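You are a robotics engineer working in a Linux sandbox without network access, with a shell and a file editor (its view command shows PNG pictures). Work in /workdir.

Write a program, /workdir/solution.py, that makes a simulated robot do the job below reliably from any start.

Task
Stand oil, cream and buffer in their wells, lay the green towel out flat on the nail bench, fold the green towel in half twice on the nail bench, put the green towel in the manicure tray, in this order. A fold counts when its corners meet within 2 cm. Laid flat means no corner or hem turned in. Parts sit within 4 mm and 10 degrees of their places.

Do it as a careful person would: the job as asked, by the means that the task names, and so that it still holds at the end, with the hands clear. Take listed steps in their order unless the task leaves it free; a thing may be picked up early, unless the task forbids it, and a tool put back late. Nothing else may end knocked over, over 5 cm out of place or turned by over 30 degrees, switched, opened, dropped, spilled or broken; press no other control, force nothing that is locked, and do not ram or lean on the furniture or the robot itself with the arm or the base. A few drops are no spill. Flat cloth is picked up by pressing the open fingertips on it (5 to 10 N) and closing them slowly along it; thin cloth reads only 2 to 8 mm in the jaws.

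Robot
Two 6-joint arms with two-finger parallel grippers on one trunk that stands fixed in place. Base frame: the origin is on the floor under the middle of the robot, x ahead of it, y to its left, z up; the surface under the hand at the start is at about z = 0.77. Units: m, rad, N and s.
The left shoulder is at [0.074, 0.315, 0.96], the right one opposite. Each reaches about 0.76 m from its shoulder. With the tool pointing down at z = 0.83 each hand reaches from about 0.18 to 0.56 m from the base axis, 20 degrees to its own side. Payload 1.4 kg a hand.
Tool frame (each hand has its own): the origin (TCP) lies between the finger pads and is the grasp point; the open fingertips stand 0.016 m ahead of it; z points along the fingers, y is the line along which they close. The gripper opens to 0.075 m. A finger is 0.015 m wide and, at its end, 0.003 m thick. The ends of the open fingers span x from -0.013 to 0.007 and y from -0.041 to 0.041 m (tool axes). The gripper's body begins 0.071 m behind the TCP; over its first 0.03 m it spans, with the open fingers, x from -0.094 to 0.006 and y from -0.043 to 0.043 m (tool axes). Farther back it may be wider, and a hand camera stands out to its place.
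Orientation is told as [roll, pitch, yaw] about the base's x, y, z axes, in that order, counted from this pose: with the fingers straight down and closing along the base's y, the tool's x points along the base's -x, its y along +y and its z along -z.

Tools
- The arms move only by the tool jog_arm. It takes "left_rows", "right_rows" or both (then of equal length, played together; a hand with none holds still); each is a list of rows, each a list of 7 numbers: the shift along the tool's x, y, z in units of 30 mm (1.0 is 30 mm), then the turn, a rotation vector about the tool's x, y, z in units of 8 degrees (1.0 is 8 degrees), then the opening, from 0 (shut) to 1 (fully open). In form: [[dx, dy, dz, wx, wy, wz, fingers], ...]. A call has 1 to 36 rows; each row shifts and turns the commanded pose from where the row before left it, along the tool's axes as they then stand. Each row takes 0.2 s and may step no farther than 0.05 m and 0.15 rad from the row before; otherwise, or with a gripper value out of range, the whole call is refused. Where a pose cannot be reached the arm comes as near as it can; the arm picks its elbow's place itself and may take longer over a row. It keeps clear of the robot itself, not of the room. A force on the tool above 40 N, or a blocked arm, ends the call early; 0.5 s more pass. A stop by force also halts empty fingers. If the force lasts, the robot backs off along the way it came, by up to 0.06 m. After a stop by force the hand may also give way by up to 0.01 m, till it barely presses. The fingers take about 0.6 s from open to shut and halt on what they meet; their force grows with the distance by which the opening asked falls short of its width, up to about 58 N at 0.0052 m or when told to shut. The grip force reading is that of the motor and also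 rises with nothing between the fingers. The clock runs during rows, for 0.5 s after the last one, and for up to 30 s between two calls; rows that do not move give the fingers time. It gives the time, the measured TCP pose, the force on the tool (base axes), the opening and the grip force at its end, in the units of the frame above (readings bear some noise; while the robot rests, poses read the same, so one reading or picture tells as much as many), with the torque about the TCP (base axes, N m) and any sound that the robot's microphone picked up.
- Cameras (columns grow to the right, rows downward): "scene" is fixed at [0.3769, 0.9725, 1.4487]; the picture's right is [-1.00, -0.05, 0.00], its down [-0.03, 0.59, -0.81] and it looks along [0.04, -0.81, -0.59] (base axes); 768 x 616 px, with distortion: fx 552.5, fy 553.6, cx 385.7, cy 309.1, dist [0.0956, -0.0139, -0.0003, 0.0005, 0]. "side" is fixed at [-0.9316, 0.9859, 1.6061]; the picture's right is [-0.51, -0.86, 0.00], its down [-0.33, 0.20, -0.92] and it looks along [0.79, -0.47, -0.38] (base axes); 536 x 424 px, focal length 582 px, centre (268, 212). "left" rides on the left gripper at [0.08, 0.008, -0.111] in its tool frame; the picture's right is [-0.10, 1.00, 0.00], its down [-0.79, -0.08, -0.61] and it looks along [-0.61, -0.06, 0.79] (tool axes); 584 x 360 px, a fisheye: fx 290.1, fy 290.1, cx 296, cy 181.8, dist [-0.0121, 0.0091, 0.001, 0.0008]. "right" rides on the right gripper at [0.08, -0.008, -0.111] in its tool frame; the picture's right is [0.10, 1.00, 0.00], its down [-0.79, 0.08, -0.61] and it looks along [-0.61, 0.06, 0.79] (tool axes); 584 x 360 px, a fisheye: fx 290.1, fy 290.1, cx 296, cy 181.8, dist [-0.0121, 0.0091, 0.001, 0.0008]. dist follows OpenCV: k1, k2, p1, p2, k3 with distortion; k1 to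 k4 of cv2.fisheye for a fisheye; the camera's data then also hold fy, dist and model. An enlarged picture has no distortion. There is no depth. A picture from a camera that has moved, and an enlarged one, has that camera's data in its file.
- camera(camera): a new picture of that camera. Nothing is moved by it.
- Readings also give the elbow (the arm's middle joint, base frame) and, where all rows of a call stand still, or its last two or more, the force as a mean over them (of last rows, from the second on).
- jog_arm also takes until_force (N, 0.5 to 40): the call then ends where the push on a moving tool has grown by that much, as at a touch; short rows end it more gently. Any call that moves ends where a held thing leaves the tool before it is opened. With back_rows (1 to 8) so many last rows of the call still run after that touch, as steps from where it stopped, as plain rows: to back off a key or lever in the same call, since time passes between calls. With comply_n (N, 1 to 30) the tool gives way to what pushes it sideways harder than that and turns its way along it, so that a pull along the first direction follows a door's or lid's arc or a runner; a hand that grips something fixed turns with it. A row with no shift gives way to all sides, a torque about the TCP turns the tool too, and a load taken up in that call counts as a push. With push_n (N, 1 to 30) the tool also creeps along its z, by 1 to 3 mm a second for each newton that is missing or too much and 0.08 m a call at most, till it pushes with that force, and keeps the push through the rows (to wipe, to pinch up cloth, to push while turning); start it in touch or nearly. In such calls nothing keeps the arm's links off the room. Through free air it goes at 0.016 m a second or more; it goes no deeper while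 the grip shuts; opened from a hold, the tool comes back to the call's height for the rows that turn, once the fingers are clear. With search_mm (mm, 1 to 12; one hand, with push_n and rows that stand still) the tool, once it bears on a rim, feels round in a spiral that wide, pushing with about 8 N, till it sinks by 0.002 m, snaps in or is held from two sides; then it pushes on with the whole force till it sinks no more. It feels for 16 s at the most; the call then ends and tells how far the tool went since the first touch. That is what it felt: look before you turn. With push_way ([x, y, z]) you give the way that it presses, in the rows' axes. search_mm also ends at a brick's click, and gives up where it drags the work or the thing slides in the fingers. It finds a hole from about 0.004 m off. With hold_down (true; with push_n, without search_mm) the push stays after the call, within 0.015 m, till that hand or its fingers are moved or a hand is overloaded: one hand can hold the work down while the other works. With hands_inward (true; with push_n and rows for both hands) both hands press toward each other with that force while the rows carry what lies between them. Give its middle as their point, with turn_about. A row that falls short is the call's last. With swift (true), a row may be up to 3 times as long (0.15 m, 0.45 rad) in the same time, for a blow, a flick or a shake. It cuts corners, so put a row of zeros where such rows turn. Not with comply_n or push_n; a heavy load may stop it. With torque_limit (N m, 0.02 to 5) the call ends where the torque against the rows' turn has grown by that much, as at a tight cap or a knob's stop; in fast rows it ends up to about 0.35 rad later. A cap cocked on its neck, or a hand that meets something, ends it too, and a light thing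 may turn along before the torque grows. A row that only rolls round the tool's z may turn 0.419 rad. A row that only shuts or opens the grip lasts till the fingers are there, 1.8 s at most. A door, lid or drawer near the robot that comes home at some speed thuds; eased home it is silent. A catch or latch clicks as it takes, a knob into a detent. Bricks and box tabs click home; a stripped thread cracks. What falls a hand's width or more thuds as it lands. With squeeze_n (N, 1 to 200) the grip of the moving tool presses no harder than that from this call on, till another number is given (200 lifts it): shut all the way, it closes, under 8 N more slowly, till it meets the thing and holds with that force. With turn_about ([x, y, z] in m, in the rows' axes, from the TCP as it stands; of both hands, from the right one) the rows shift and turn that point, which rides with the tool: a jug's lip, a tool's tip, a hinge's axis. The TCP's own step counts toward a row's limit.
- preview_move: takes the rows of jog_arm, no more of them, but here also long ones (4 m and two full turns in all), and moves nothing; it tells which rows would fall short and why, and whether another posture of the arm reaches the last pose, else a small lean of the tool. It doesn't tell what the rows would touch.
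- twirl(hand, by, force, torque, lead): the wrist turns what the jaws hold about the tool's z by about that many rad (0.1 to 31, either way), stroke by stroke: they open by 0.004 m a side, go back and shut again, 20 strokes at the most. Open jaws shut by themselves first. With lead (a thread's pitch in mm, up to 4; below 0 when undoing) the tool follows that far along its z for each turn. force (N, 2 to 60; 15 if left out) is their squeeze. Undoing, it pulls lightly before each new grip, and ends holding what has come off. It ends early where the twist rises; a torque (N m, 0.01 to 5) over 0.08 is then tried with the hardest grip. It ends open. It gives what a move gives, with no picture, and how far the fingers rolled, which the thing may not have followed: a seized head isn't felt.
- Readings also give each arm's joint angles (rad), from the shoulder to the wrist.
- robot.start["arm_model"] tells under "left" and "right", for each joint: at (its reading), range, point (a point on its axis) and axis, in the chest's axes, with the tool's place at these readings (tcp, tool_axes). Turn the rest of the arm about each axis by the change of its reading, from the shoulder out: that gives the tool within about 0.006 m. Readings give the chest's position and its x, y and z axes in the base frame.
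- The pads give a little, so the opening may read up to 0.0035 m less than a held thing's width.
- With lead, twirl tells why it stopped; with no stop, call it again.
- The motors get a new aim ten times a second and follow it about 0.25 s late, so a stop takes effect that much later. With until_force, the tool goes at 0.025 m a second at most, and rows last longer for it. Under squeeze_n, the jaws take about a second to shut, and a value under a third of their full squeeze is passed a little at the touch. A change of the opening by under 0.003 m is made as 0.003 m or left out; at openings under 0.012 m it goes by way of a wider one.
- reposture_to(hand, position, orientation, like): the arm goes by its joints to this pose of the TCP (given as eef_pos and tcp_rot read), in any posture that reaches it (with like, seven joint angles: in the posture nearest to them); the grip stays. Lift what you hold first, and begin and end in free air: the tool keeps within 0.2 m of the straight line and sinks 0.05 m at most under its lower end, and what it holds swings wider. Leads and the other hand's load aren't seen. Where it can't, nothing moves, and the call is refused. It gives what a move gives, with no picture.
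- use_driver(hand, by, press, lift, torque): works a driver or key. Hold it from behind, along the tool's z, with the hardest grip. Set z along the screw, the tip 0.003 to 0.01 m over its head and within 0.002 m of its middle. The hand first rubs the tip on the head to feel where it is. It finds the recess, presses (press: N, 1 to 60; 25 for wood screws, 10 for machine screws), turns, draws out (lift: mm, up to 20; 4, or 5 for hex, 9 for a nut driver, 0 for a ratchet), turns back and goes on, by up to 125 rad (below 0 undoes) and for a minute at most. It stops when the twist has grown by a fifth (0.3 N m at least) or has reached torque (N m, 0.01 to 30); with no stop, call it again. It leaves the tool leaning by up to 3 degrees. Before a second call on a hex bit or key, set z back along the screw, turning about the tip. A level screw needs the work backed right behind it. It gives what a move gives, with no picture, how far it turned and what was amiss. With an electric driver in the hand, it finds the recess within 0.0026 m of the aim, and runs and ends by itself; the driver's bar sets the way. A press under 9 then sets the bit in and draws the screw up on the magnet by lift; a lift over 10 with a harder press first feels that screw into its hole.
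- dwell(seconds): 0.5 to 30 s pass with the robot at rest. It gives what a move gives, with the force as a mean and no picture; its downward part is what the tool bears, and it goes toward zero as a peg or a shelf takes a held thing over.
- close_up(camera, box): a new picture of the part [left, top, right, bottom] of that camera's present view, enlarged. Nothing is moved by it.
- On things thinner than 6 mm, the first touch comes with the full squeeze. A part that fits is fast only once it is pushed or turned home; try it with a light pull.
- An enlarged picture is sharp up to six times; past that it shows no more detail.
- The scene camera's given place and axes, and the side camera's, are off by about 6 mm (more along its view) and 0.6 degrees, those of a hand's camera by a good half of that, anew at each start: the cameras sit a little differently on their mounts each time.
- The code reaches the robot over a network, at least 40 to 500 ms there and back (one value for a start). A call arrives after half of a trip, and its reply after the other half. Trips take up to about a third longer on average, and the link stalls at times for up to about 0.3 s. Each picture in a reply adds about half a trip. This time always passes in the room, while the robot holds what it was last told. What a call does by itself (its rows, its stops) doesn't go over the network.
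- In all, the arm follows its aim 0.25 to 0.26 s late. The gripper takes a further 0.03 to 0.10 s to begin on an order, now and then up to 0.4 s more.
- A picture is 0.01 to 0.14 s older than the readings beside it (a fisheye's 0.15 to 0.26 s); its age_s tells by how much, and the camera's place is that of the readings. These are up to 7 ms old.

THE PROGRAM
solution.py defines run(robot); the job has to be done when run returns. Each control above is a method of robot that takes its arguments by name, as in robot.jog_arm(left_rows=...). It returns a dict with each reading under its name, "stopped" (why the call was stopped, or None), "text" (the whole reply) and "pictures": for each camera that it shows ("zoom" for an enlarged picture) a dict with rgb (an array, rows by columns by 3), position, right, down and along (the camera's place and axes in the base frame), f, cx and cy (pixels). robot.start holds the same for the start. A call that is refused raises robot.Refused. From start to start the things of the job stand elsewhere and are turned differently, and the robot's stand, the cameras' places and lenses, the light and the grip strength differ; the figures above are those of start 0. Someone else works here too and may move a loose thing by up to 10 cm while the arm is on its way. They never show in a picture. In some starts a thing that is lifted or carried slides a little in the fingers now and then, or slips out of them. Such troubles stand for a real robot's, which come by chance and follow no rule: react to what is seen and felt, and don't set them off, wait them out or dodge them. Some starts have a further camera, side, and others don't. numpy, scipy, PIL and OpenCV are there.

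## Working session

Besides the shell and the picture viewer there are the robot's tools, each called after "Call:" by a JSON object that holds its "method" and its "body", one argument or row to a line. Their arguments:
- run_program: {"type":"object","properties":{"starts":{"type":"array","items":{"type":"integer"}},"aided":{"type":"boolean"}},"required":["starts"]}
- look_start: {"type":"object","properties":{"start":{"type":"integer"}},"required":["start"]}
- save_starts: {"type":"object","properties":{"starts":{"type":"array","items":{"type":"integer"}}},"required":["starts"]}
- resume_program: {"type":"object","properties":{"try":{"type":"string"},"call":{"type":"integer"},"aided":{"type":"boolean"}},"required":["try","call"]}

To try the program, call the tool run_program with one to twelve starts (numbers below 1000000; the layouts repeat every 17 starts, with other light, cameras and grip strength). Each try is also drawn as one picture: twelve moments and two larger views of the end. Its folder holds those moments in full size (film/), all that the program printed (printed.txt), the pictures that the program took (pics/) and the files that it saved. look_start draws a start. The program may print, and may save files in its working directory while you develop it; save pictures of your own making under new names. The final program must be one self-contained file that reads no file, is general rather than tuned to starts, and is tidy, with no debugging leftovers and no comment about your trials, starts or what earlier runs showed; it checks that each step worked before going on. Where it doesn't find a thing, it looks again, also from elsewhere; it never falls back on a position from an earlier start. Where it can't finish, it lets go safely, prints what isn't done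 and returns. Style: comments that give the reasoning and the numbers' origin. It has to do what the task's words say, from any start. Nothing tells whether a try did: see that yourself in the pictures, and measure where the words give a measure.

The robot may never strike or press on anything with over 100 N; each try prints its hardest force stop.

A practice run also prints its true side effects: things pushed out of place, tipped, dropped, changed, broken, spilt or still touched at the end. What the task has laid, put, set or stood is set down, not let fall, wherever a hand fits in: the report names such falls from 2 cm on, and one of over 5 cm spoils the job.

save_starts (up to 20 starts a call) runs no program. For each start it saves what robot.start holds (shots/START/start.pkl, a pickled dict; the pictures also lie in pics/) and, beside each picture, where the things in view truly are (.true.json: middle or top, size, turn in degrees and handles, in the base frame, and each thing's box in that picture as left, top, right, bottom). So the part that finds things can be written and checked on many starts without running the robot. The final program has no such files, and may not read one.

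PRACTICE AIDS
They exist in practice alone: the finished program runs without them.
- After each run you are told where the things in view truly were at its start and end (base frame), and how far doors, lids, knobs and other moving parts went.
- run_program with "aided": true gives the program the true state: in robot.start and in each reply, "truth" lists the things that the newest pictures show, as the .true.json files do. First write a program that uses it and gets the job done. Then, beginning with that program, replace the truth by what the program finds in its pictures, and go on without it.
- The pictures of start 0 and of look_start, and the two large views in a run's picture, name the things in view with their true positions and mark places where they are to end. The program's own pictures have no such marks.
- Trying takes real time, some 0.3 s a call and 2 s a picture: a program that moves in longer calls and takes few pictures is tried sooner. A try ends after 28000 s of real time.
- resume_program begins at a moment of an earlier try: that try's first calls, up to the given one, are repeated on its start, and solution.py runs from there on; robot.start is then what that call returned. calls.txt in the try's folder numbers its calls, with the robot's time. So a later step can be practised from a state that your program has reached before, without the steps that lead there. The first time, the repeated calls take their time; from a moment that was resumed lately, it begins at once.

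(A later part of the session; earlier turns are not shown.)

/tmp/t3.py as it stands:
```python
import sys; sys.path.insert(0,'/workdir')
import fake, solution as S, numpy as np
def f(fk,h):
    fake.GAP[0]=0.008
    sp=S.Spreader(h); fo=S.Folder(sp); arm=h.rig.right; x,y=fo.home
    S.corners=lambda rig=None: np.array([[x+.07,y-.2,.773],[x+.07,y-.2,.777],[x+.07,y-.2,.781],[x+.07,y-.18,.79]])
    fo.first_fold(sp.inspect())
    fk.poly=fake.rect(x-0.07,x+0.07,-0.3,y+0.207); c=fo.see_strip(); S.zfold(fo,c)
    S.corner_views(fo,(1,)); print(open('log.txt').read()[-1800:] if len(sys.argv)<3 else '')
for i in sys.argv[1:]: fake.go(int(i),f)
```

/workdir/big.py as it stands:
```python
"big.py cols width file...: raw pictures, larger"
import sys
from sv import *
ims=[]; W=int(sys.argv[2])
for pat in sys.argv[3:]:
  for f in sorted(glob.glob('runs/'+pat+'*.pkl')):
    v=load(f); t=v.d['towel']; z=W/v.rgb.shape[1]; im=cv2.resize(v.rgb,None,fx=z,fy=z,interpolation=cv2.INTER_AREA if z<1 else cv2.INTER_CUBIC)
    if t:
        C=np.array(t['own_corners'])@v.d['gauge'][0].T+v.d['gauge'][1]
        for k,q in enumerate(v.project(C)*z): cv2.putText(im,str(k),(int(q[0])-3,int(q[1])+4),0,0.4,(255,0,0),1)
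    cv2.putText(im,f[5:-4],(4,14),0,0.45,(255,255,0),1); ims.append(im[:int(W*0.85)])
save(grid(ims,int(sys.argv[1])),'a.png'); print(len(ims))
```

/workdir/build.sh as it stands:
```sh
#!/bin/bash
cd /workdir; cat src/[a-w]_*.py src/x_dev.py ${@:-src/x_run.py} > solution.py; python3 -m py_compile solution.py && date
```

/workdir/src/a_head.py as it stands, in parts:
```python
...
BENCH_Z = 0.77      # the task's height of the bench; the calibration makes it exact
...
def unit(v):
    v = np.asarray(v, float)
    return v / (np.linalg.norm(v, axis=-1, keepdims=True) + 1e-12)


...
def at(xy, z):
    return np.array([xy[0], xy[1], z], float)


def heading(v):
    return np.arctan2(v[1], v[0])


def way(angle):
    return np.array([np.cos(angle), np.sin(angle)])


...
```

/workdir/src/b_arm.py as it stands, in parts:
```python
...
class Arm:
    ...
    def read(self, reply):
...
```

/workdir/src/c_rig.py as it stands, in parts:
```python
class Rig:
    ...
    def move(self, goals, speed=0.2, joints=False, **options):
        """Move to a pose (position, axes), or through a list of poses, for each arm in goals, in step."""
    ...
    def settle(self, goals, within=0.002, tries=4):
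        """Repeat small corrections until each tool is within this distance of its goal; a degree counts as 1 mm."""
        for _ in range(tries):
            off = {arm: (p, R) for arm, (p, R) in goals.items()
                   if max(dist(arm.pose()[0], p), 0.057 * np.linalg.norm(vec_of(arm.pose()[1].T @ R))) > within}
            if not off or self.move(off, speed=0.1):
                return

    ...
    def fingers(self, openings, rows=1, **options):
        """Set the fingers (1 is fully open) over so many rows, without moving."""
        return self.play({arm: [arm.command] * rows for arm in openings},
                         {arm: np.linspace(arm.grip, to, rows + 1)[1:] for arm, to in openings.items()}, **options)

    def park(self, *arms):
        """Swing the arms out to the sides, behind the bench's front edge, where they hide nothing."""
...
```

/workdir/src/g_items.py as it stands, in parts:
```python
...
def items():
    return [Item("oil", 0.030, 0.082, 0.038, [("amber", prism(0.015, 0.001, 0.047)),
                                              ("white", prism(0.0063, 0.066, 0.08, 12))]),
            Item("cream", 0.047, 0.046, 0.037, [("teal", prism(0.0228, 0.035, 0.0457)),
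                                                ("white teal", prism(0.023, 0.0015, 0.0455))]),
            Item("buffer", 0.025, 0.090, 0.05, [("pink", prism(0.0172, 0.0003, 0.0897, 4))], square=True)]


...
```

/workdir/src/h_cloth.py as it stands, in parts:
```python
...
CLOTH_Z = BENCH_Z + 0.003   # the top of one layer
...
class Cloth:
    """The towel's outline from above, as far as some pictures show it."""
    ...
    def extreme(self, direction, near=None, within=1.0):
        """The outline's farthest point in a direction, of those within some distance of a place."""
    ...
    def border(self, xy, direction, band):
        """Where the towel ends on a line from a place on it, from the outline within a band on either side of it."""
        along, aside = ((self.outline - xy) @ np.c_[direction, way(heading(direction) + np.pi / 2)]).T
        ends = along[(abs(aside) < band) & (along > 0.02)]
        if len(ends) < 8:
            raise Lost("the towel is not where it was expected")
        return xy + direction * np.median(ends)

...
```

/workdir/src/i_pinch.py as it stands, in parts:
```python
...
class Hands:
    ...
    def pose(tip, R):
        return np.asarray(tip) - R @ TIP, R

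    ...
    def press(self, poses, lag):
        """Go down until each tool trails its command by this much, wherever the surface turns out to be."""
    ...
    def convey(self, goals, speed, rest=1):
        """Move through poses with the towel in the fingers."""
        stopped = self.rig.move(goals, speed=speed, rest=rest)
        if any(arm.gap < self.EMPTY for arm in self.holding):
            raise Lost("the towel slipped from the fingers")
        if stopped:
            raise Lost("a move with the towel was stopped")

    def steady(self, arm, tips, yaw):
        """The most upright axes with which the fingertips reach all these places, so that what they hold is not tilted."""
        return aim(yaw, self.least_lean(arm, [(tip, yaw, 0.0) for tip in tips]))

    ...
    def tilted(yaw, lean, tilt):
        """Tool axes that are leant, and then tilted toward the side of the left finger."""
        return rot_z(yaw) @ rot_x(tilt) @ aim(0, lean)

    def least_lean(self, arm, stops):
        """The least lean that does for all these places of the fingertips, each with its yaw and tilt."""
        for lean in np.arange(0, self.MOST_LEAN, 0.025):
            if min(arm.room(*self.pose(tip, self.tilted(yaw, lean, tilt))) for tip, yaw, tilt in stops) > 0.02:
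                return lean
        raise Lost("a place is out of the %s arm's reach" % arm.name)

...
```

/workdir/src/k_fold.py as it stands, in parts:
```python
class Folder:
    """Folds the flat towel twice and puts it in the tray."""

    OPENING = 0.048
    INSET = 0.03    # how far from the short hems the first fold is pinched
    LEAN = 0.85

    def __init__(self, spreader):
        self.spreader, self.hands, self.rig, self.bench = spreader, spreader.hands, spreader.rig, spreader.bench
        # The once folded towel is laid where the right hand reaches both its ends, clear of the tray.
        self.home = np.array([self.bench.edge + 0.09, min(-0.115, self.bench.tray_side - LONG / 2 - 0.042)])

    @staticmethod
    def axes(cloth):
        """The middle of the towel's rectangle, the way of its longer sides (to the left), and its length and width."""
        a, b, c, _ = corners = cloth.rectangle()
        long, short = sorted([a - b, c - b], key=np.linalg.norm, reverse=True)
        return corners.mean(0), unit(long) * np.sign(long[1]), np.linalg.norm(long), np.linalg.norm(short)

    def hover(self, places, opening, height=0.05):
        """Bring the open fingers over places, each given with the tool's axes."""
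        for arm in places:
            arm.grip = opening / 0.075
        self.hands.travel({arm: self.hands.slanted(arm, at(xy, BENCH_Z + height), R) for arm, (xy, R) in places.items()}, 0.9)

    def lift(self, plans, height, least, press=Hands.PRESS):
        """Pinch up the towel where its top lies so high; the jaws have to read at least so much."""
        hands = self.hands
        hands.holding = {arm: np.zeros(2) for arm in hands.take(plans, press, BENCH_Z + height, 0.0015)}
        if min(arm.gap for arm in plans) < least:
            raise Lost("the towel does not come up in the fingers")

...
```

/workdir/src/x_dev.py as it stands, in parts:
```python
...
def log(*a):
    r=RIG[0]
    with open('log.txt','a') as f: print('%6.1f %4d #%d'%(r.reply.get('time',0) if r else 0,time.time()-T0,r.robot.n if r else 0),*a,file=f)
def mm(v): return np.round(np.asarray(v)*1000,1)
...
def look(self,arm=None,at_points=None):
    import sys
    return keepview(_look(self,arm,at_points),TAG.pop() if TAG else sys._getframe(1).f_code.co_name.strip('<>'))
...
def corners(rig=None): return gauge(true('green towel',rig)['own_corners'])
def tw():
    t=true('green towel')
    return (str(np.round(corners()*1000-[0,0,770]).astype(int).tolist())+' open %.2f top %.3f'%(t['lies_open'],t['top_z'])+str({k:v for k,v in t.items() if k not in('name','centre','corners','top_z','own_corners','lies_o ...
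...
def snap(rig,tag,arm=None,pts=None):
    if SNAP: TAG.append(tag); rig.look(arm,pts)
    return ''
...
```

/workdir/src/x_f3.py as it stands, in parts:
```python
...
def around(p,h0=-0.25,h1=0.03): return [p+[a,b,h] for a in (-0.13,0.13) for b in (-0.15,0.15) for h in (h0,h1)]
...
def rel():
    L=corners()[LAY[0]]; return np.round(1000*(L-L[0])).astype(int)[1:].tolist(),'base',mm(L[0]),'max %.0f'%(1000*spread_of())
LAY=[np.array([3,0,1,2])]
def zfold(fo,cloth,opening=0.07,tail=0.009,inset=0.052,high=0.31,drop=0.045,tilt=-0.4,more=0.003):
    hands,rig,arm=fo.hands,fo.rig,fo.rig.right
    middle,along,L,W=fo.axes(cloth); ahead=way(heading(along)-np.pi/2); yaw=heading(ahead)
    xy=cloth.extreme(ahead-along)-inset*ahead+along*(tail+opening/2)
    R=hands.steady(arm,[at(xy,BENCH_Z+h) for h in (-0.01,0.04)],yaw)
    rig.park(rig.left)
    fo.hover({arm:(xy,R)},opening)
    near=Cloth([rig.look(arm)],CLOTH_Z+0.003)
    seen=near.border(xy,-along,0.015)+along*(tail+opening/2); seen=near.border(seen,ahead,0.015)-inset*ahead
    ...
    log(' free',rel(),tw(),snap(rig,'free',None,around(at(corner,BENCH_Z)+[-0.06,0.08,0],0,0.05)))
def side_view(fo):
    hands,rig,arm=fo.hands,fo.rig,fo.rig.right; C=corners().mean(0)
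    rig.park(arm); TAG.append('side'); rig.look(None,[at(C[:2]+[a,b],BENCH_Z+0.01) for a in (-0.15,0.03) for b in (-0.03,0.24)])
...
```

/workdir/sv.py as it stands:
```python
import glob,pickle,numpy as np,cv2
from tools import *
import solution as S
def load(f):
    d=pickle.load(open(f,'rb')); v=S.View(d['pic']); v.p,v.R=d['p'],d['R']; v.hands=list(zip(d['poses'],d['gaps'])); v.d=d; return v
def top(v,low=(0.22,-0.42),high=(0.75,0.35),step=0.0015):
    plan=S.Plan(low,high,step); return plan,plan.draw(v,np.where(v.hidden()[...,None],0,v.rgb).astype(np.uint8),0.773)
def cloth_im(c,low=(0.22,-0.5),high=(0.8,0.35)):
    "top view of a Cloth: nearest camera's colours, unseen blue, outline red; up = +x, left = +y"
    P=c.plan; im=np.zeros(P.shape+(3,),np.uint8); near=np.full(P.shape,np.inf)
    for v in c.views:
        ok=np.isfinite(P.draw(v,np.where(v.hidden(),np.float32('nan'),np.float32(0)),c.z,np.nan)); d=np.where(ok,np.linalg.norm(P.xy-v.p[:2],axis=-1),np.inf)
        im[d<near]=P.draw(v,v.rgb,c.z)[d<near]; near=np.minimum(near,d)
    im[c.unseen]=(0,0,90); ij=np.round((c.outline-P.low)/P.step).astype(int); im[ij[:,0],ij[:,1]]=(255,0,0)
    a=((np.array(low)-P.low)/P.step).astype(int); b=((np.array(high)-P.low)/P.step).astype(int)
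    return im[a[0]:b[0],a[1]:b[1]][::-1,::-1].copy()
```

View /workdir/v/a.png

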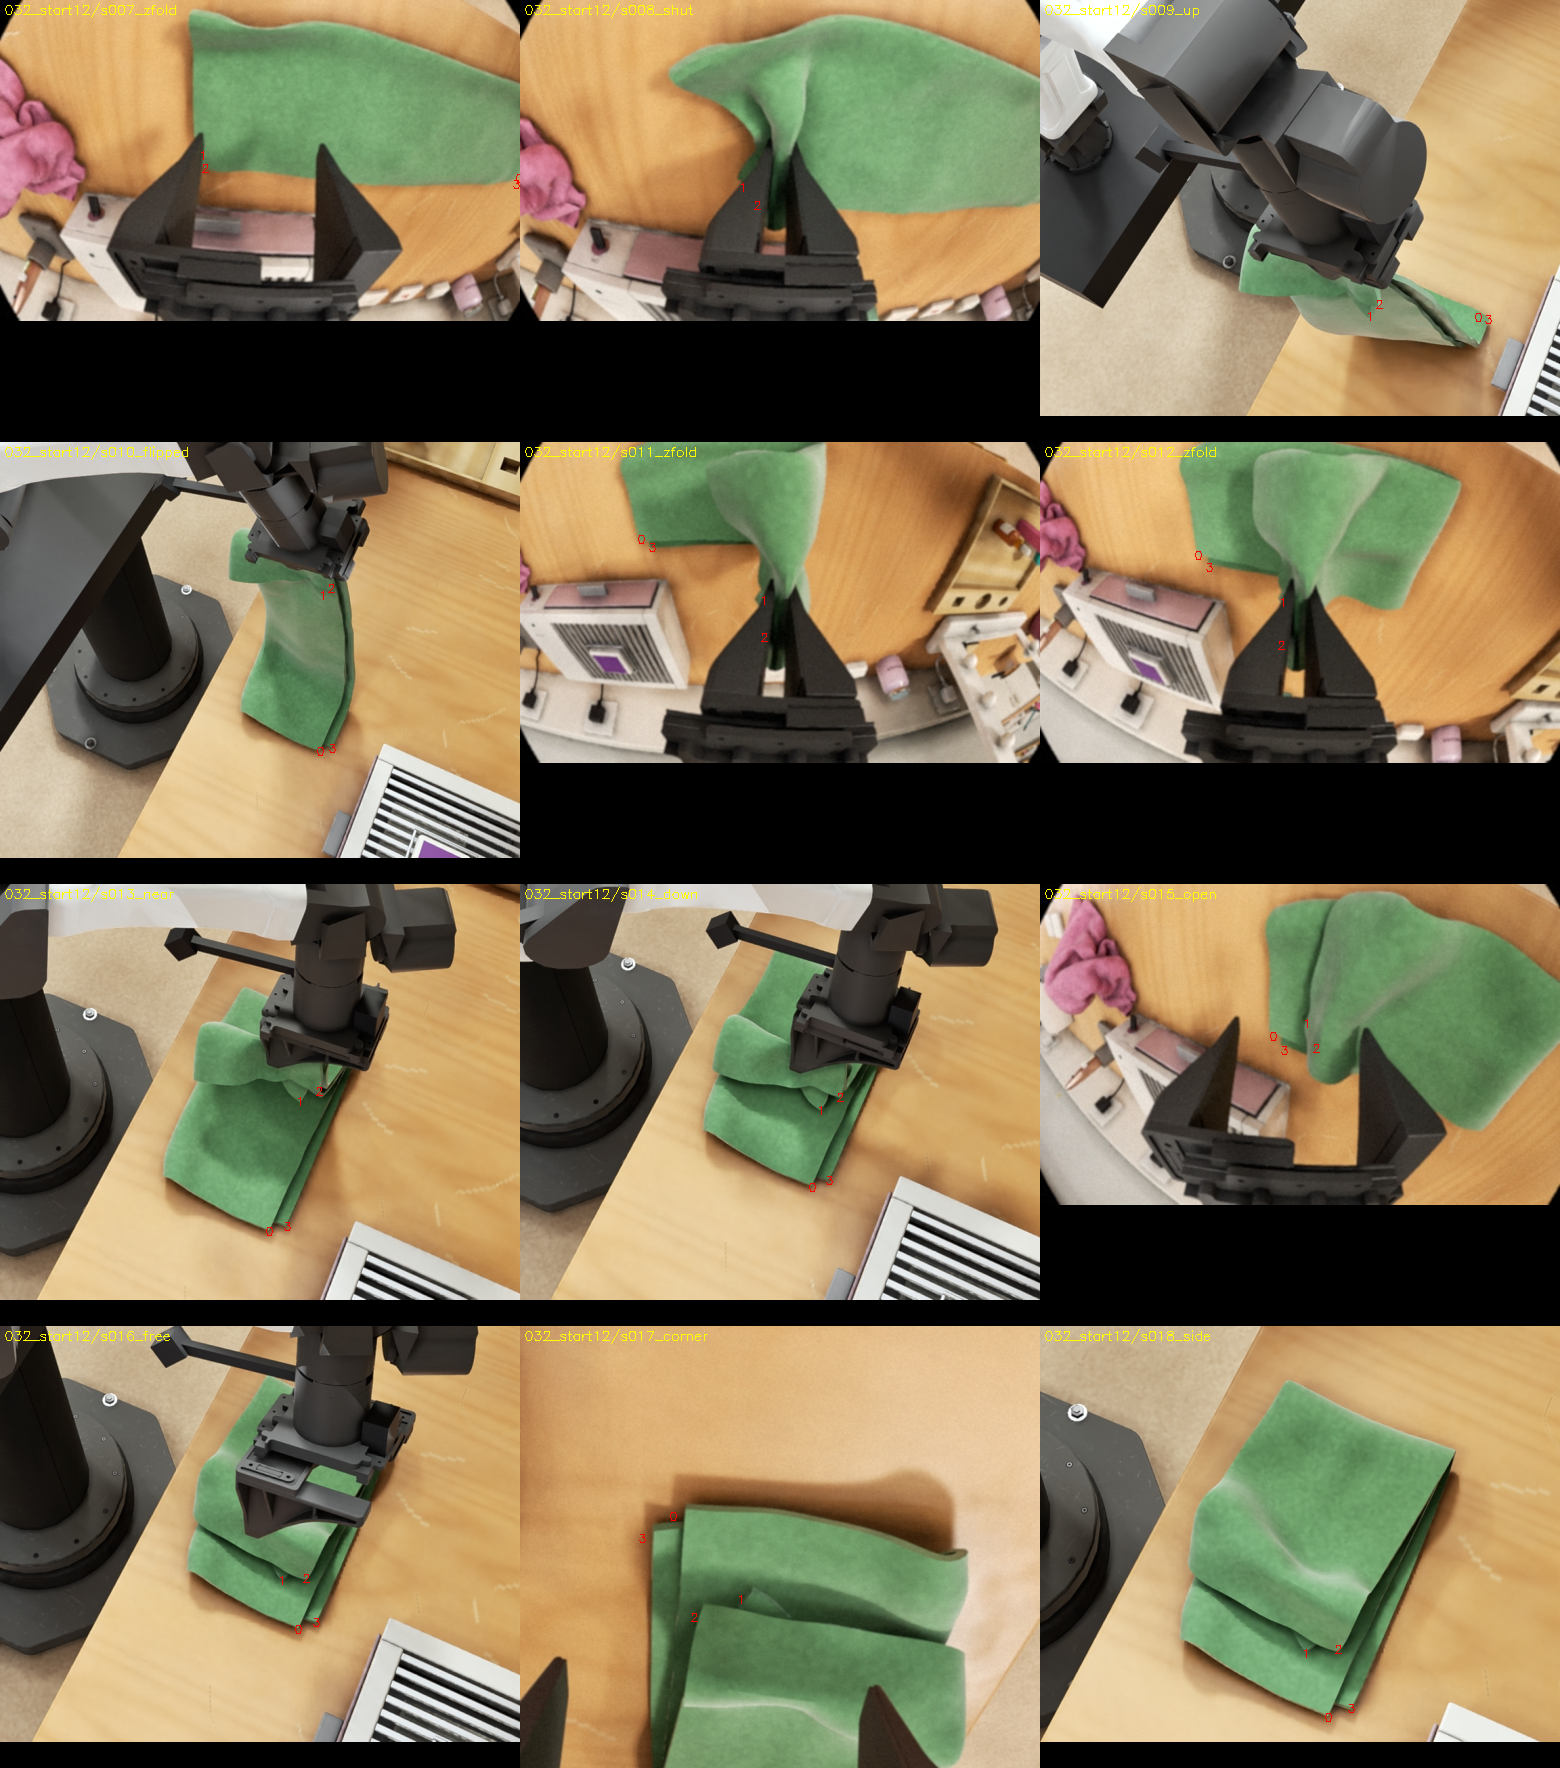

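```bash
cd /workdir && for r in 020 021 022 024 026 027 030 031 032; do echo == $r; grep -E 'centre|shut|hangs|down|pairs' runs/${r}_start12/log.txt | head -7 | cut -c17-230 | sed 's/np.float64//g; s/array//g'; grep -A7 'routes\[arm\] = ' runs/${r}_start12/solution.py | head -5 | cut -c1-170; done
```

```text
== 020
  centre left [-3.7 -0. ] 273.1 true 2.2 272.4
  centre right [-7.7 -0.1] 261.8 true 7.0 264.1
  shut left [ 1.1  0.3 -1. ] 4.5 
  shut right [ 1.6 -0.7 -3.1] 5.9 
  hangs [(4.5), (5.6)] [([312.4, 197. , 908.6]), ([ 316.2, -142.6,  909.2])] [[296, 230, 19], [305, -180, 23], [311, -176, 24], [303, 230, 20]] open 0.11 top 0.929  
  down [([486.6, 198.8, 786.5]), ([ 492.5, -137.9,  788.6])] [[378, 230, 12], [392, -181, 12], [398, -180, 6], [381, 232, 6]] open 0.47 top 0.809 
 pairs 03:[-3, -1, 6] 12:[-6, 0, 6] max 412
            routes[arm] = [hands.slanted(arm, at(xy, BENCH_Z + 0.09), R)] + [
                hands.slanted(arm, tip, R, tilt) for tip in self.descent(end, pull, depth)]
        hands.convey({arm: route[:2] for arm, route in routes.items()}, 0.12, rest=3)
        log(' hangs', [mm(a.gap) for a in rig.arms], [mm(a.tip()) for a in rig.arms], tw(), snap(rig, 'hang', None, [self.bench.place(u, v, h) for u in (-0.1, 0.3) for v 
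        hands.convey({arm: route[2:] for arm, route in routes.items()}, 0.1)
== 021
  centre left [-3.7 -0. ] 273.1 true 2.2 272.4
  centre right [-7.4 -0.1] 262.4 true 6.6 264.1
  shut left [ 2.2  2.2 -0.9] 5.3 
  shut right [ 0.8 -1.4 -3.7] 5.3 
  hangs [(5.0), (5.0)] [([563.1, 201.2, 904.1]), ([ 566.1, -137.3,  901.7])] [[559, 235, 12], [567, -171, 12], [573, -169, 14], [565, 236, 14]] open 0.12 top 0.920  
  down [([399.7, 198.5, 785.6]), ([ 401.6, -141.2,  784.8])] [[513, 236, 3], [519, -178, 3], [527, -175, 7], [521, 238, 7]] open 0.50 top 0.803 
 pairs 03:[-8, -2, -4] 12:[-8, -3, -4] max 416
            routes[arm] = [hands.slanted(arm, at(xy, BENCH_Z + 0.09), R)] + [
                hands.slanted(arm, tip, R, tilt) for tip in self.descent(end, pull, depth)]
        hands.convey({arm: route[:2] for arm, route in routes.items()}, 0.12, rest=3)
        log(' hangs', [mm(a.gap) for a in rig.arms], [mm(a.tip()) for a in rig.arms], tw(), snap(rig, 'hang', None, [self.bench.place(u, v, h) for u in (-0.1, 0.3) for v 
        hands.convey({arm: route[2:] for arm, route in routes.items()}, 0.1)
== 022
  centre left [-3.7 -0. ] 273.1 true 2.1 272.4
  centre right [-7.4 -0.1] 262.4 true 6.6 264.1
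  shut left [ 1.9  2.6 -1.2] 4.5 
  shut right [ 1.8 -0.4 -3.3] 4.8 
  hangs [(4.5), (4.5)] [([565.2, 200.6, 905.4]), ([ 565.9, -137.1,  901.1])] [[558, 234, 14], [567, -171, 11], [572, -170, 13], [564, 234, 16]] open 0.12 top 0.921  
  down [([401.8, 197.8, 785. ]), ([ 400.3, -142. ,  784.9])] [[514, 234, 3], [518, -179, 3], [525, -177, 7], [523, 234, 7]] open 0.49 top 0.803 
 pairs 03:[-9, 0, -4] 12:[-7, -2, -4] max 413
            routes[arm] = [hands.slanted(arm, at(xy, BENCH_Z + 0.09), R)] + [
                hands.slanted(arm, tip, R, tilt) for tip in self.descent(end, pull, depth)]
        hands.convey({arm: route[:2] for arm, route in routes.items()}, 0.12, rest=3)
        log(' hangs', [mm(a.gap) for a in rig.arms], [mm(a.tip()) for a in rig.arms], tw(), snap(rig, 'hang', None, [self.bench.place(u, v, h) for u in (-0.1, 0.3) for v 
        hands.convey({arm: route[2:] for arm, route in routes.items()}, 0.1)
== 024
  centre left [-3.7 -0. ] true 2.2 272.4
  centre right [-7.4 -0.1] true 6.6 264.1
  shut left [ 1.4  1.5 -1. ] 5.0 
  shut right [-0.  -1.2 -3.6] 5.3 
  hangs [(4.8), (5.0)] [([552.1,  52. , 913. ]), ([ 551.2, -285.8,  900.5])] [20, 19] [[546, 86, 22], [543, -315, 10], [549, -315, 15], [552, 88, 25]] open 0.14 top 0.929
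  down [([391.9,  61.8, 781.3]), ([ 393.2, -281.7,  784.5])] [[510, 96, 3], [510, -317, 3], [517, -314, 7], [517, 97, 7]] open 0.50 top 0.803
 pairs 03:[-7, -1, -4] 12:[-7, -3, -4] max 414
            routes[arm] = [hands.slanted(arm, at(xy, BENCH_Z + depth + 0.02), places[arm][1])] + [
                hands.slanted(arm, at(end + [back, 0], BENCH_Z + h), R, 0.35) for back, h in (
                    (depth + 0.05, depth + 0.025), (depth + 0.04, depth + 0.01), (depth - 0.025, depth - 0.025),
                    (0.03, 0.035), (0, 0.012))]
        hands.convey({arm: route[:2] for arm, route in routes.items()}, 0.12, rest=3)
== 026
  centre left [-3.7 -0. ] true 2.2 272.4
  centre right [-8.  -0.1] true 7.3 264.1
  shut left [ 1.7  0.1 -1.2] 4.5 
  shut right [ 0.8 -0.1 -3.9] 5.0 
  hangs [(4.5), (4.8)] [([550.7,  52.9, 913.6]), ([ 550.5, -285.8,  900.5])] [20, 19] [[541, 87, 23], [546, -317, 10], [552, -315, 13], [547, 88, 26]] open 0.11 top 0.930
  down [([393.9,  61.7, 781.1]), ([ 394.7, -281.5,  784. ])] [[506, 95, 3], [511, -317, 3], [518, -314, 7], [518, 98, 3]] open 0.50 top 0.803
 pairs 03:[-11, -3, 0] 12:[-7, -2, -4] max 415
            routes[arm] = [hands.slanted(arm, at(xy, BENCH_Z + depth + 0.02), places[arm][1])] + [
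                hands.slanted(arm, at(end + [back, 0], BENCH_Z + h), R, 0.35) for back, h in (
                    (depth + 0.05, depth + 0.025), (depth + 0.04, depth + 0.01), (depth - 0.025, depth - 0.025),
                    (0.03, 0.035), (0, 0.012))]
        hands.convey({arm: route[:2] for arm, route in routes.items()}, 0.12, rest=3)
== 027
  centre left [-4.4 -0. ] true 2.8 272.4
  centre right [-7.4 -0.1] true 6.6 264.1
  shut left [ 3.3  0.8 -1. ] 4.8 
  shut right [-0.6  0.7 -3.5] 5.0 
  hangs [(4.5), (4.8)] [([551.4,  51.7, 909.6]), ([ 550.1, -285.2,  902.4])] [20, 19] [[542, 84, 18], [541, -317, 13], [548, -315, 16], [548, 85, 21]] open 0.14 top 0.926
  down [([395.1,  59.6, 782. ]), ([ 395.2, -282.9,  783.6])] [[512, 93, 3], [511, -319, 3], [518, -315, 6], [520, 96, 6]] open 0.50 top 0.802
 pairs 03:[-8, -3, -3] 12:[-8, -4, -3] max 415
            routes[arm] = [hands.slanted(arm, at(xy, BENCH_Z + depth + 0.02), places[arm][1])] + [
                hands.slanted(arm, at(end + [back, 0], BENCH_Z + h), R, 0.35) for back, h in (
                    (depth + 0.05, depth + 0.025), (depth + 0.04, depth + 0.01), (depth - 0.025, depth - 0.025),
                    (0.03, 0.035), (0, 0.012))]
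        hands.convey({arm: route[:2] for arm, route in routes.items()}, 0.12, rest=3)
== 030
  centre left [-3. -0.] true 1.4 272.4
  centre right [-7.7 -0.1] true 7.0 264.1
  shut left [ 0.8  1.1 -1. ] 3.9 
  shut right [ 2.3  1.3 -2.8] 4.2 
  hangs [(3.9), (3.9)] [([582.5,  49.6, 937.1]), ([ 578.9, -285.5,  921.7])] [28, 18] [[569, 80, 46], [549, -315, 35], [557, -315, 42], [576, 81, 50]] open 0.13 top 0.952
  down [([398. ,  60.1, 783. ]), ([ 395.9, -282. ,  784.5])] [[512, 92, 3], [509, -319, 3], [518, -316, 6], [522, 95, 5]] open 0.50 top 0.803
 pairs 03:[-10, -3, -2] 12:[-9, -3, -3] max 414
            routes[arm] = [hands.slanted(arm, at(xy, BENCH_Z + depth + 0.045), places[arm][1])] + [
                hands.slanted(arm, at(end + [back, 0], BENCH_Z + h), R, 0.35) for back, h in (
                    (depth + 0.08, depth + 0.05), (depth + 0.075, depth + 0.035), (depth - 0.025, depth - 0.025),
                    (0.03, 0.035), (0, 0.012))]
        hands.convey({arm: route[:2] for arm, route in routes.items()}, 0.12, rest=3)
== 031
  centre left [-3.3 -0. ] true 1.8 272.4
  centre right [-7.4 -0.1] true 6.6 264.1
  shut left [ 0.8  0.4 -0.4] 3.6 
  shut right [ 2.6  0.9 -3.2] 3.9 
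  hangs [(3.6), (3.9)] [([578.9,  51.7, 926.2]), ([ 575.7, -286.1,  925.2])] [27, 18] [[575, 84, 34], [561, -322, 37], [567, -322, 46], [581, 86, 37]] open 0.11 top 0.942
  down [([400.4,  57. , 785.4]), ([ 396.4, -283.4,  780.3])] [[513, 93, 3], [514, -320, 3], [520, -319, 7], [522, 95, 6]] open 0.50 top 0.801
 pairs 03:[-9, -2, -2] 12:[-6, -1, -4] max 415
            routes[arm] = [hands.slanted(arm, at(xy, BENCH_Z + depth + 0.045), places[arm][1])] + [
                hands.slanted(arm, at(end + [back, 0], BENCH_Z + h), R, 0.35) for back, h in (
                    (depth + 0.08, depth + 0.05), (depth + 0.075, depth + 0.035), (depth - 0.025, depth - 0.025),
                    (0.03, 0.035), (0, 0.012))]
        hands.convey({arm: route[:2] for arm, route in routes.items()}, 0.12, rest=3)
== 032
  centre left [-3.7 -0. ] true 2.2 272.4
  centre right [-7.4 -0.1] true 6.6 264.1
  shut left [ 1.8  1.7 -0.3] 3.6 
  shut right [ 1.3  1.2 -3.2] 4.2 
  hangs [(3.6), (3.9)] [([547.7,  54.2, 925.3]), ([ 549.2, -284.1,  918.6])] [47, 47] [[539, 83, 34], [545, -316, 29], [552, -314, 33], [546, 85, 38]] open 0.13 top 0.939
  down [([403.5,  50.8, 787.9]), ([ 403.9, -284.5,  788.3])] [[512, 90, 3], [516, -320, 3], [528, -319, 5], [524, 93, 4]] open 0.49 top 0.807
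 pairs 03:[-12, -3, 0] 12:[-12, -2, -2] max 414
            routes[arm] = [hands.slanted(arm, at(xy, BENCH_Z + depth + 0.045), places[arm][1])] + [
                hands.slanted(arm, at(end + [back, 0], BENCH_Z + h), R, lean) for back, h, lean in (
                    (depth + 0.05, depth + 0.045, self.LEAN), (depth + 0.045, depth + 0.025, self.LEAN),
                    (depth - 0.03, depth - 0.03, self.LEAN), (0.03, 0.035, 0.55), (0, 0.012, 0.35))]
        hands.convey({arm: route[:2] for arm, route in routes.items()}, 0.12, rest=3)
```

```bash
cd /workdir && python3 - <<'E'
s=open('src/k_fold.py').read()
old=s[s.index("                    (depth + 0.05, depth + 0.045, self.LEAN)"):s.index("        hands.convey({arm: route[:2] for arm, route in routes.items()}, 0.12, rest=3)")]
new='''                    (depth + 0.08, depth + 0.05, self.LEAN), (depth + 0.075, depth + 0.035, self.LEAN),
                    (depth - 0.005, depth - 0.025, self.LEAN), (0.06, 0.035, self.LEAN), (0.035, 0.014, self.LEAN), (0, 0.012, 0.5))]
'''
s=s.replace(old,new).replace("LEAN = 0.85","LEAN = 0.6")
open('src/k_fold.py','w').write(s)
s=open('src/x_f3.py').read()
a=s.index('def zfold'); b=s.index('def side_view')
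z='''def zfold(fo,cloth,opening=0.07,tail=0.029,inset=0.055,high=0.29,more=0.009,lag=0.008):
    hands,rig,arm=fo.hands,fo.rig,fo.rig.right
    middle,along,L,W=fo.axes(cloth); ahead=way(heading(along)-np.pi/2); yaw=heading(ahead)
    xy=cloth.extreme(ahead-along)-inset*ahead+along*(tail+opening/2)
    R=hands.steady(arm,[at(xy,BENCH_Z+h) for h in (-0.01,0.04)],yaw)
    rig.park(rig.left)
    fo.hover({arm:(xy,R)},opening)
    near=Cloth([rig.look(arm)],CLOTH_Z+0.005)
    seen=near.border(xy,-along,0.015)+along*(tail+opening/2); seen=near.border(seen,ahead,0.015)-inset*ahead
    C=corners()[:,:2]; log(' pinch',mm(seen-xy),'true',mm((C-seen)@along),mm((C-seen)@ahead))
    fo.lift({arm:(seen,R,(0,0))},0.006,0.005,0.017)
    x=fo.bench.edge+0.1
    def stop(xy,h,yaw,tilt):
        tip=at(xy,BENCH_Z+h); return hands.pose(tip,hands.tilted(yaw,hands.least_lean(arm,[(tip,yaw,tilt)])+0.02,tilt))
    route=[stop((x+dx,y),h,0,t) for dx,y,h,t in ((0,-0.31,0.15,0),(-0.015,-0.40,high-0.01,-0.15),(-0.015,-0.28,high,0.0),(-0.01,-0.18,high-0.035,0.1),(0.005,-0.10,0.19,0.2),(0.01,-0.075,0.165,0.2),(0.01,-0.125,0.15,0.05))]
    shift=lambda:(lambda C:(np.round(1000*(C[0]-C[3])).tolist(),np.round(1000*(C[1]-C[2])).tolist()))(corners())
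    hands.convey({arm:route[:4]},0.15); hands.convey({arm:route[4:]},0.12,rest=2); log(' half',mm(arm.gap),mm(arm.tip()),shift(),tw())
    seen=Cloth([rig.look(arm)],CLOTH_Z+0.002); guess=np.array([x+0.06,-0.28])
    corner=seen.extreme([1,-1],guess,0.12)
    a,b=(seen.border(corner+[-0.04,s],np.array([1.0,0]),0.01) for s in (0.03,0.08))
    along=unit(b-a); ahead=way(heading(along)-np.pi/2); yaw=heading(ahead)
    def corner_of(seen,corner):
        end=seen.border(corner-0.04*ahead+0.04*along,-along,0.02); side=seen.border(corner-0.04*ahead+0.03*along,ahead,0.012)
        return end+ahead*np.dot(side-end,ahead)
    corner=corner_of(seen,corner)
    log(' lower corner',mm(corner),'turn %.1f'%np.degrees(yaw),'true',mm(corners()[[0,3],:2]-corner).tolist())
    over=lambda s,h,t:stop(corner-inset*ahead+s*along,h,yaw,t)
    take=tail+opening/2+more
    hands.convey({arm:[over(take+0.065,0.105,-0.1),over(take+0.05,0.09,-0.2)]},0.1,rest=2)
    fine=corner_of(Cloth([rig.look(arm)],CLOTH_Z+0.002),corner)
    log(' lower corner',mm(fine-corner),'true',mm(corners()[[0,3],:2]-fine).tolist(),mm(arm.gap),shift(),tw())
    corner=fine
    hands.convey({arm:[over(take+0.01,0.07,-0.6),over(take-0.008,0.055,-0.6),over(take-0.008,0.04,-0.6)]},0.08)
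    log(' touch',mm(arm.gap),mm(arm.tip()),shift(),tw(),snap(rig,'touch',None,around(arm.tip(),-0.05)))
    last=over(take,0.028,0); hands.convey({arm:[last]},0.08); rig.settle({arm:last},0.0015,2)
    log(' down',mm(arm.gap),mm(arm.pose()[0]-last[0]),mm(arm.tip()),shift(),tw())
    hands.press({arm:(last[0]-[0,0,0.013],last[1])},lag)
    log(' pressed',mm(arm.pose()[0]-last[0]),arm.force,shift(),tw(),snap(rig,'pressed',None,around(arm.tip(),-0.02)))
    hands.holding={}; rig.fingers({arm:opening/0.075},8)
    log(' spread',mm(arm.gap),mm(arm.pose()[0]-last[0]),arm.force,rel(),tw(),snap(rig,'spread',arm))
    p,R=arm.pose(); rig.move({arm:[(p+[0,0,h],R) for h in (0.03,0.08)]},speed=0.1)
    log(' free',rel(),tw(),snap(rig,'free',None,around(at(corner,BENCH_Z)+[-0.06,0.08,0],0,0.05)))
'''
s=s[:a]+z+s[b:]
open('src/x_f3.py','w').write(s)
E
./build.sh src/x_f3.py; python3 /tmp/t3.py 12 | cut -c1-150
```

```text
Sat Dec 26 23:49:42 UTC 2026
.] [0 0 0] lean 0 yaw -0 open 70
  44.9    1 #24  shut right [-0. -0.  3.] 8.0 
  46.4    1 #25  took [('right', np.float64(8.0))] [[517, -315, 3], [517, -315, 7], [517, -315, 11], [517, -295, 20]] open 0.24 top 0.844
  53.6    1 #27  half 8.0 [ 467.8 -123.9  920.6] ([0.0, -20.0, -17.0], [0.0, 0.0, -4.0]) [[517, -315, 3], [517, -315, 7], [517, -315, 11], [517, -295,
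  53.6    1 #28  lower corner [ 516.  -298.5] turn 0.0 true [[1.0, -16.5], [1.0, 3.5]]
  55.7    1 #30  lower corner [ 0. -0.] true [[1.0, -16.5], [1.0, 3.5]] 8.0 ([0.0, -20.0, -17.0], [0.0, 0.0, -4.0]) [[517, -315, 3], [517, -315, 7], [
  58.6    1 #31  touch 8.0 [ 461.3 -233.2  810.7] ([0.0, -20.0, -17.0], [0.0, 0.0, -4.0]) [[517, -315, 3], [517, -315, 7], [517, -315, 11], [517, -295
  63.0    1 #33  down 8.0 [-0.3  0.5 -0.2] [ 460.7 -224.9  797.8] ([0.0, -20.0, -17.0], [0.0, 0.0, -4.0]) [[517, -315, 3], [517, -315, 7], [517, -315,
  67.3    1 #36  pressed [  0.8  -0.1 -25. ] [0 0 0] ([0.0, -20.0, -17.0], [0.0, 0.0, -4.0]) [[517, -315, 3], [517, -315, 7], [517, -315, 11], [517, -
  69.6    1 #37  spread 70.0 [  0.8  -0.1 -25. ] [0 0 0] ([[0, -20, -17], [0, -20, -13], [0, -20, -9]], 'base', array([ 517., -295.,  790.]), 'max 26'
  71.5    1 #38  free ([[0, -20, -17], [0, -20, -13], [0, -20, -9]], 'base', array([ 517., -295.,  790.]), 'max 26') [[517, -315, 3], [517, -315, 7], 
  77.0    1 #40 corners ([[0, -20, -17], [0, -20, -13], [0, -20, -9]], 'base', array([ 517., -295.,  790.]), 'max 26')

 clear (np.float64(0.023168721908998866), 'right', (np.float64(0.1), np.float64(-0.25), np.float64(0.02))) time 77
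```

Call:
{"method": "resume_program", "body": {
  "try": "018_start12",
  "call": 130,
  "aided": true
}}

```text
start 12: the program ran to its end; ended at 412 s after 52 calls; force stops 0; side effects: none; picture: runs/033_start12/film.png
truly, at the start (base frame, m): manicure tray middle [0.517, 0.395, 0.781], turned -90.0 degrees; cuticle oil middle [0.457, 0.32, 0.817], turned -80.0 degrees; hand cream middle [0.472, 0.465, 0.799], turned -105.0 degrees; nail buffer middle [0.442, 0.39, 0.821], turned -78.0 degrees; green towel middle [0.471, -0.302, 0.796], its own corners [[0.513, -0.245, 0.773], [0.363, -0.262, 0.773], [0.385, -0.25, 0.81], [0.585, -0.409, 0.791]], 24% lying open; nail bench top [0.572, 0.065, 0.77], turned -90.0 degrees; manicure tray top [0.487, 0.395, 0.776], turned -90.0 degrees
truly, at the end (base frame, m): manicure tray middle [0.517, 0.395, 0.781], turned -90.0 degrees; cuticle oil middle [0.457, 0.32, 0.817], turned -80.0 degrees; hand cream middle [0.472, 0.465, 0.799], turned -105.0 degrees; nail buffer middle [0.442, 0.39, 0.821], turned -78.0 degrees; green towel middle [0.485, -0.174, 0.786], its own corners [[0.546, -0.267, 0.778], [0.524, -0.232, 0.783], [0.561, -0.237, 0.78], [0.557, -0.251, 0.775]], 25% lying open; nail bench top [0.572, 0.065, 0.77], turned -90.0 degrees; manicure tray top [0.487, 0.395, 0.776], turned -90.0 degrees; pink t-shirt middle [0.509, -0.559, 0.803], its own corners (two of the hem, then the upper outer ends) [[0.5, -0.479, 0.771], [0.51, -0.551, 0.771], [0.409, -0.607, 0.771], [0.581, -0.503, 0.771]], the middle of its top edge [0.484, -0.644, 0.775], 20% lying open; blank swatch middle [0.452, -0.785, 0.777], turned -90.0 degrees; dust extractor switch middle [0.581, -0.44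, 0.799], turned to -18.0 degrees (shut -18.0, open 18.0)
truly, parts that move: dust extractor drawer slides from 0 (shut) to 160 (open) mm: -0 at the start, -0 to -0 on the way, -0 at the end; dust extractor switch turns from -18 (shut) to 18 (open) degrees: -18 at the start, -18 to -18 on the way, -18 at the end; make-up mirror switch turns from -18 (shut) to 18 (open) degrees: -18 at the start, -18 to -18 on the way, -18 at the end; nail drill switch slides from 0 (shut) to 12 (open) mm: -0 at the start, -0 to -0 on the way, -0 at the end
```

```bash
cd /workdir && cut -c1-260 runs/033_start12/log.txt | sed 's/np.float64//g; s/array//g'; ls runs/033_start12 | grep pkl | tr '\n' ' '; python3 big.py 3 520 '033_start12/s00[789]' '033_start12/s01[0-9]'
```

```text
 299.6    4 #130 cached
 299.6    4 #130 bench edge -4.4 middle -37.0 mirror -3.9 gauge -0.1
 306.2   30 #135  centre left [-3.8 -0. ] true 2.2 272.4
 306.2   36 #136  centre right [-7.7 -0.1] true 7.0 264.1
 314.3   55 #141  press left [ 1.8 -2.5 -0.4] [ 0.9 -0.6  7. ] lean 1 yaw -89 open 48
 314.3   55 #141  press right [ 2.1 -0.6 -2.4] [ 0.2 -0.4  6.6] lean 1 yaw -270 open 48
 318.6   79 #142  shut left [ 1.5 -1.8 -0.9] 3.9 
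 318.6   79 #142  shut right [ 1.8 -0.6 -3.3] 4.2 
 320.2   95 #143  took [('left', (3.9)), ('right', (4.2))] [[380, 239, 3], [382, -171, 3], [614, -167, 3], [614, 246, 3]] open 0.89 top 0.809
 324.3  131 #144  hangs [(3.9), (3.9)] [([578.6,  52.6, 931.9]), ([ 578.4, -285.6,  922.7])] [34, 32] [[572, 85, 40], [549, -316, 37], [557, -315, 42], [578, 88, 45]] open 0.13 top 0.948
 328.1  163 #145  down [([399.6,  55.4, 783. ]), ([ 398.4, -282.2,  783.6])] [[515, 93, 3], [515, -319, 3], [524, -316, 6], [523, 97, 6]] open 0.50 top 0.801
 338.1  199 #150 packet [ 464.8 -113. ] [419.7 143. ] turn -1 [[514, 93, 3], [515, -319, 3], [524, -316, 6], [522, 97, 6]] open 0.51 top 0.801
 338.1  199 #150 pairs 03:[-8, -4, -3] 12:[-9, -3, -3] max 416
 346.1  215 #153  pinch [ 1.7 -2.4] true [348.  -63.9 -60.8 352.1] [43.  51.2 60.1 51. ]
 353.7  239 #158  press right [ 1.9 -0.8 -0.1] [0.4 0.6 8.7] lean 0 yaw -1 open 70
 357.0  272 #160  shut right [ 2.9 -2.  -0.3] 9.8 
 358.8  283 #161  took [('right', (9.8))] [[520, 62, 3], [517, -283, 3], [525, -285, 7], [528, 64, 6]] open 0.43 top 0.829
 366.4  334 #163  half 9.5 [ 458.3 -121.1  921.6] ([-11.0, -17.0, 1.0], [-9.0, 5.0, -12.0]) [[543, -266, 9], [508, -129, 119], [517, -134, 131], [555, -249, 8]] open 0.24 top 0.962
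 366.4  340 #164  lower corner [ 553.9 -264.9] turn 6.8 true [[-10.5, -0.9], [0.6, 16.1]]
 369.1  366 #166  lower corner [-1.4 -0.3] true [[-9.0, -0.7], [2.0, 16.3]] 9.5 ([-11.0, -17.0, 1.0], [-11.0, 2.0, -16.0]) [[543, -266, 9], [540, -150, 63], [551, -152, 79], [555, -249, 8]] open 0.25 top 0.905
 372.7  404 #168  touch 9.5 [ 488.2 -203.4  809.6] ([-10.0, -16.0, 2.0], [-11.0, 8.0, -17.0]) [[544, -266, 9], [540, -215, 14], [551, -223, 31], [555, -250, 7]] open 0.24 top 0.844 
 378.7  463 #171  down 9.0 [-2.2  0.7  0.5] [ 486.9 -198.6  798.5] ([-10.0, -17.0, 1.0], [-15.0, 5.0, -11.0]) [[545, -265, 9], [527, -226, 15], [542, -231, 26], [556, -248, 8]] open 0.24 top 0.835
 380.8  489 #173  pressed [  8.5   3.4 -10. ] [1.8 0.  4.4] ([-10.0, -17.0, 2.0], [-28.0, -3.0, 3.0]) [[545, -265, 9], [526, -228, 14], [554, -225, 11], [556, -248, 7]] open 0.24 top 0.828 
 394.1  582 #175  spread 70.0 [  7.4   4.7 -14.2] [1.8 0.1 2.5] ([[-12, -16, 4], [-34, 19, 7], [4, 13, 3]], 'base', ([ 556.5, -249.9,  774. ]), 'max 41') [[544, -266, 8], [523, -231, 11], [561, -237, 7], [557, -250, 4]] open 0.25 top 0.823 
 396.4  597 #177  free ([[-11, -16, 3], [-33, 19, 8], [4, 14, 5]], 'base', ([ 555.5, -249.9,  775. ]), 'max 42') [[544, -266, 8], [523, -231, 13], [560, -236, 10], [556, -250, 5]] open 0.25 top 0.824 
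 402.1  614 #179 corners ([[-11, -16, 3], [-33, 19, 8], [4, 14, 5]], 'base', ([ 555.5, -249.9,  775. ]), 'max 42')
 411.3  632 #182 end
s001_survey.pkl s002_survey.pkl s003_first_fold.pkl s004_first_fold.pkl s005_survey.pkl s006_survey.pkl s007_zfold.pkl s008_shut.pkl s009_zfold.pkl s010_zfold.pkl s011_touch.pkl s012_pressed.pkl s013_spread.pkl s014_free.pkl s015_corner.pkl s016_side.pkl 10
```

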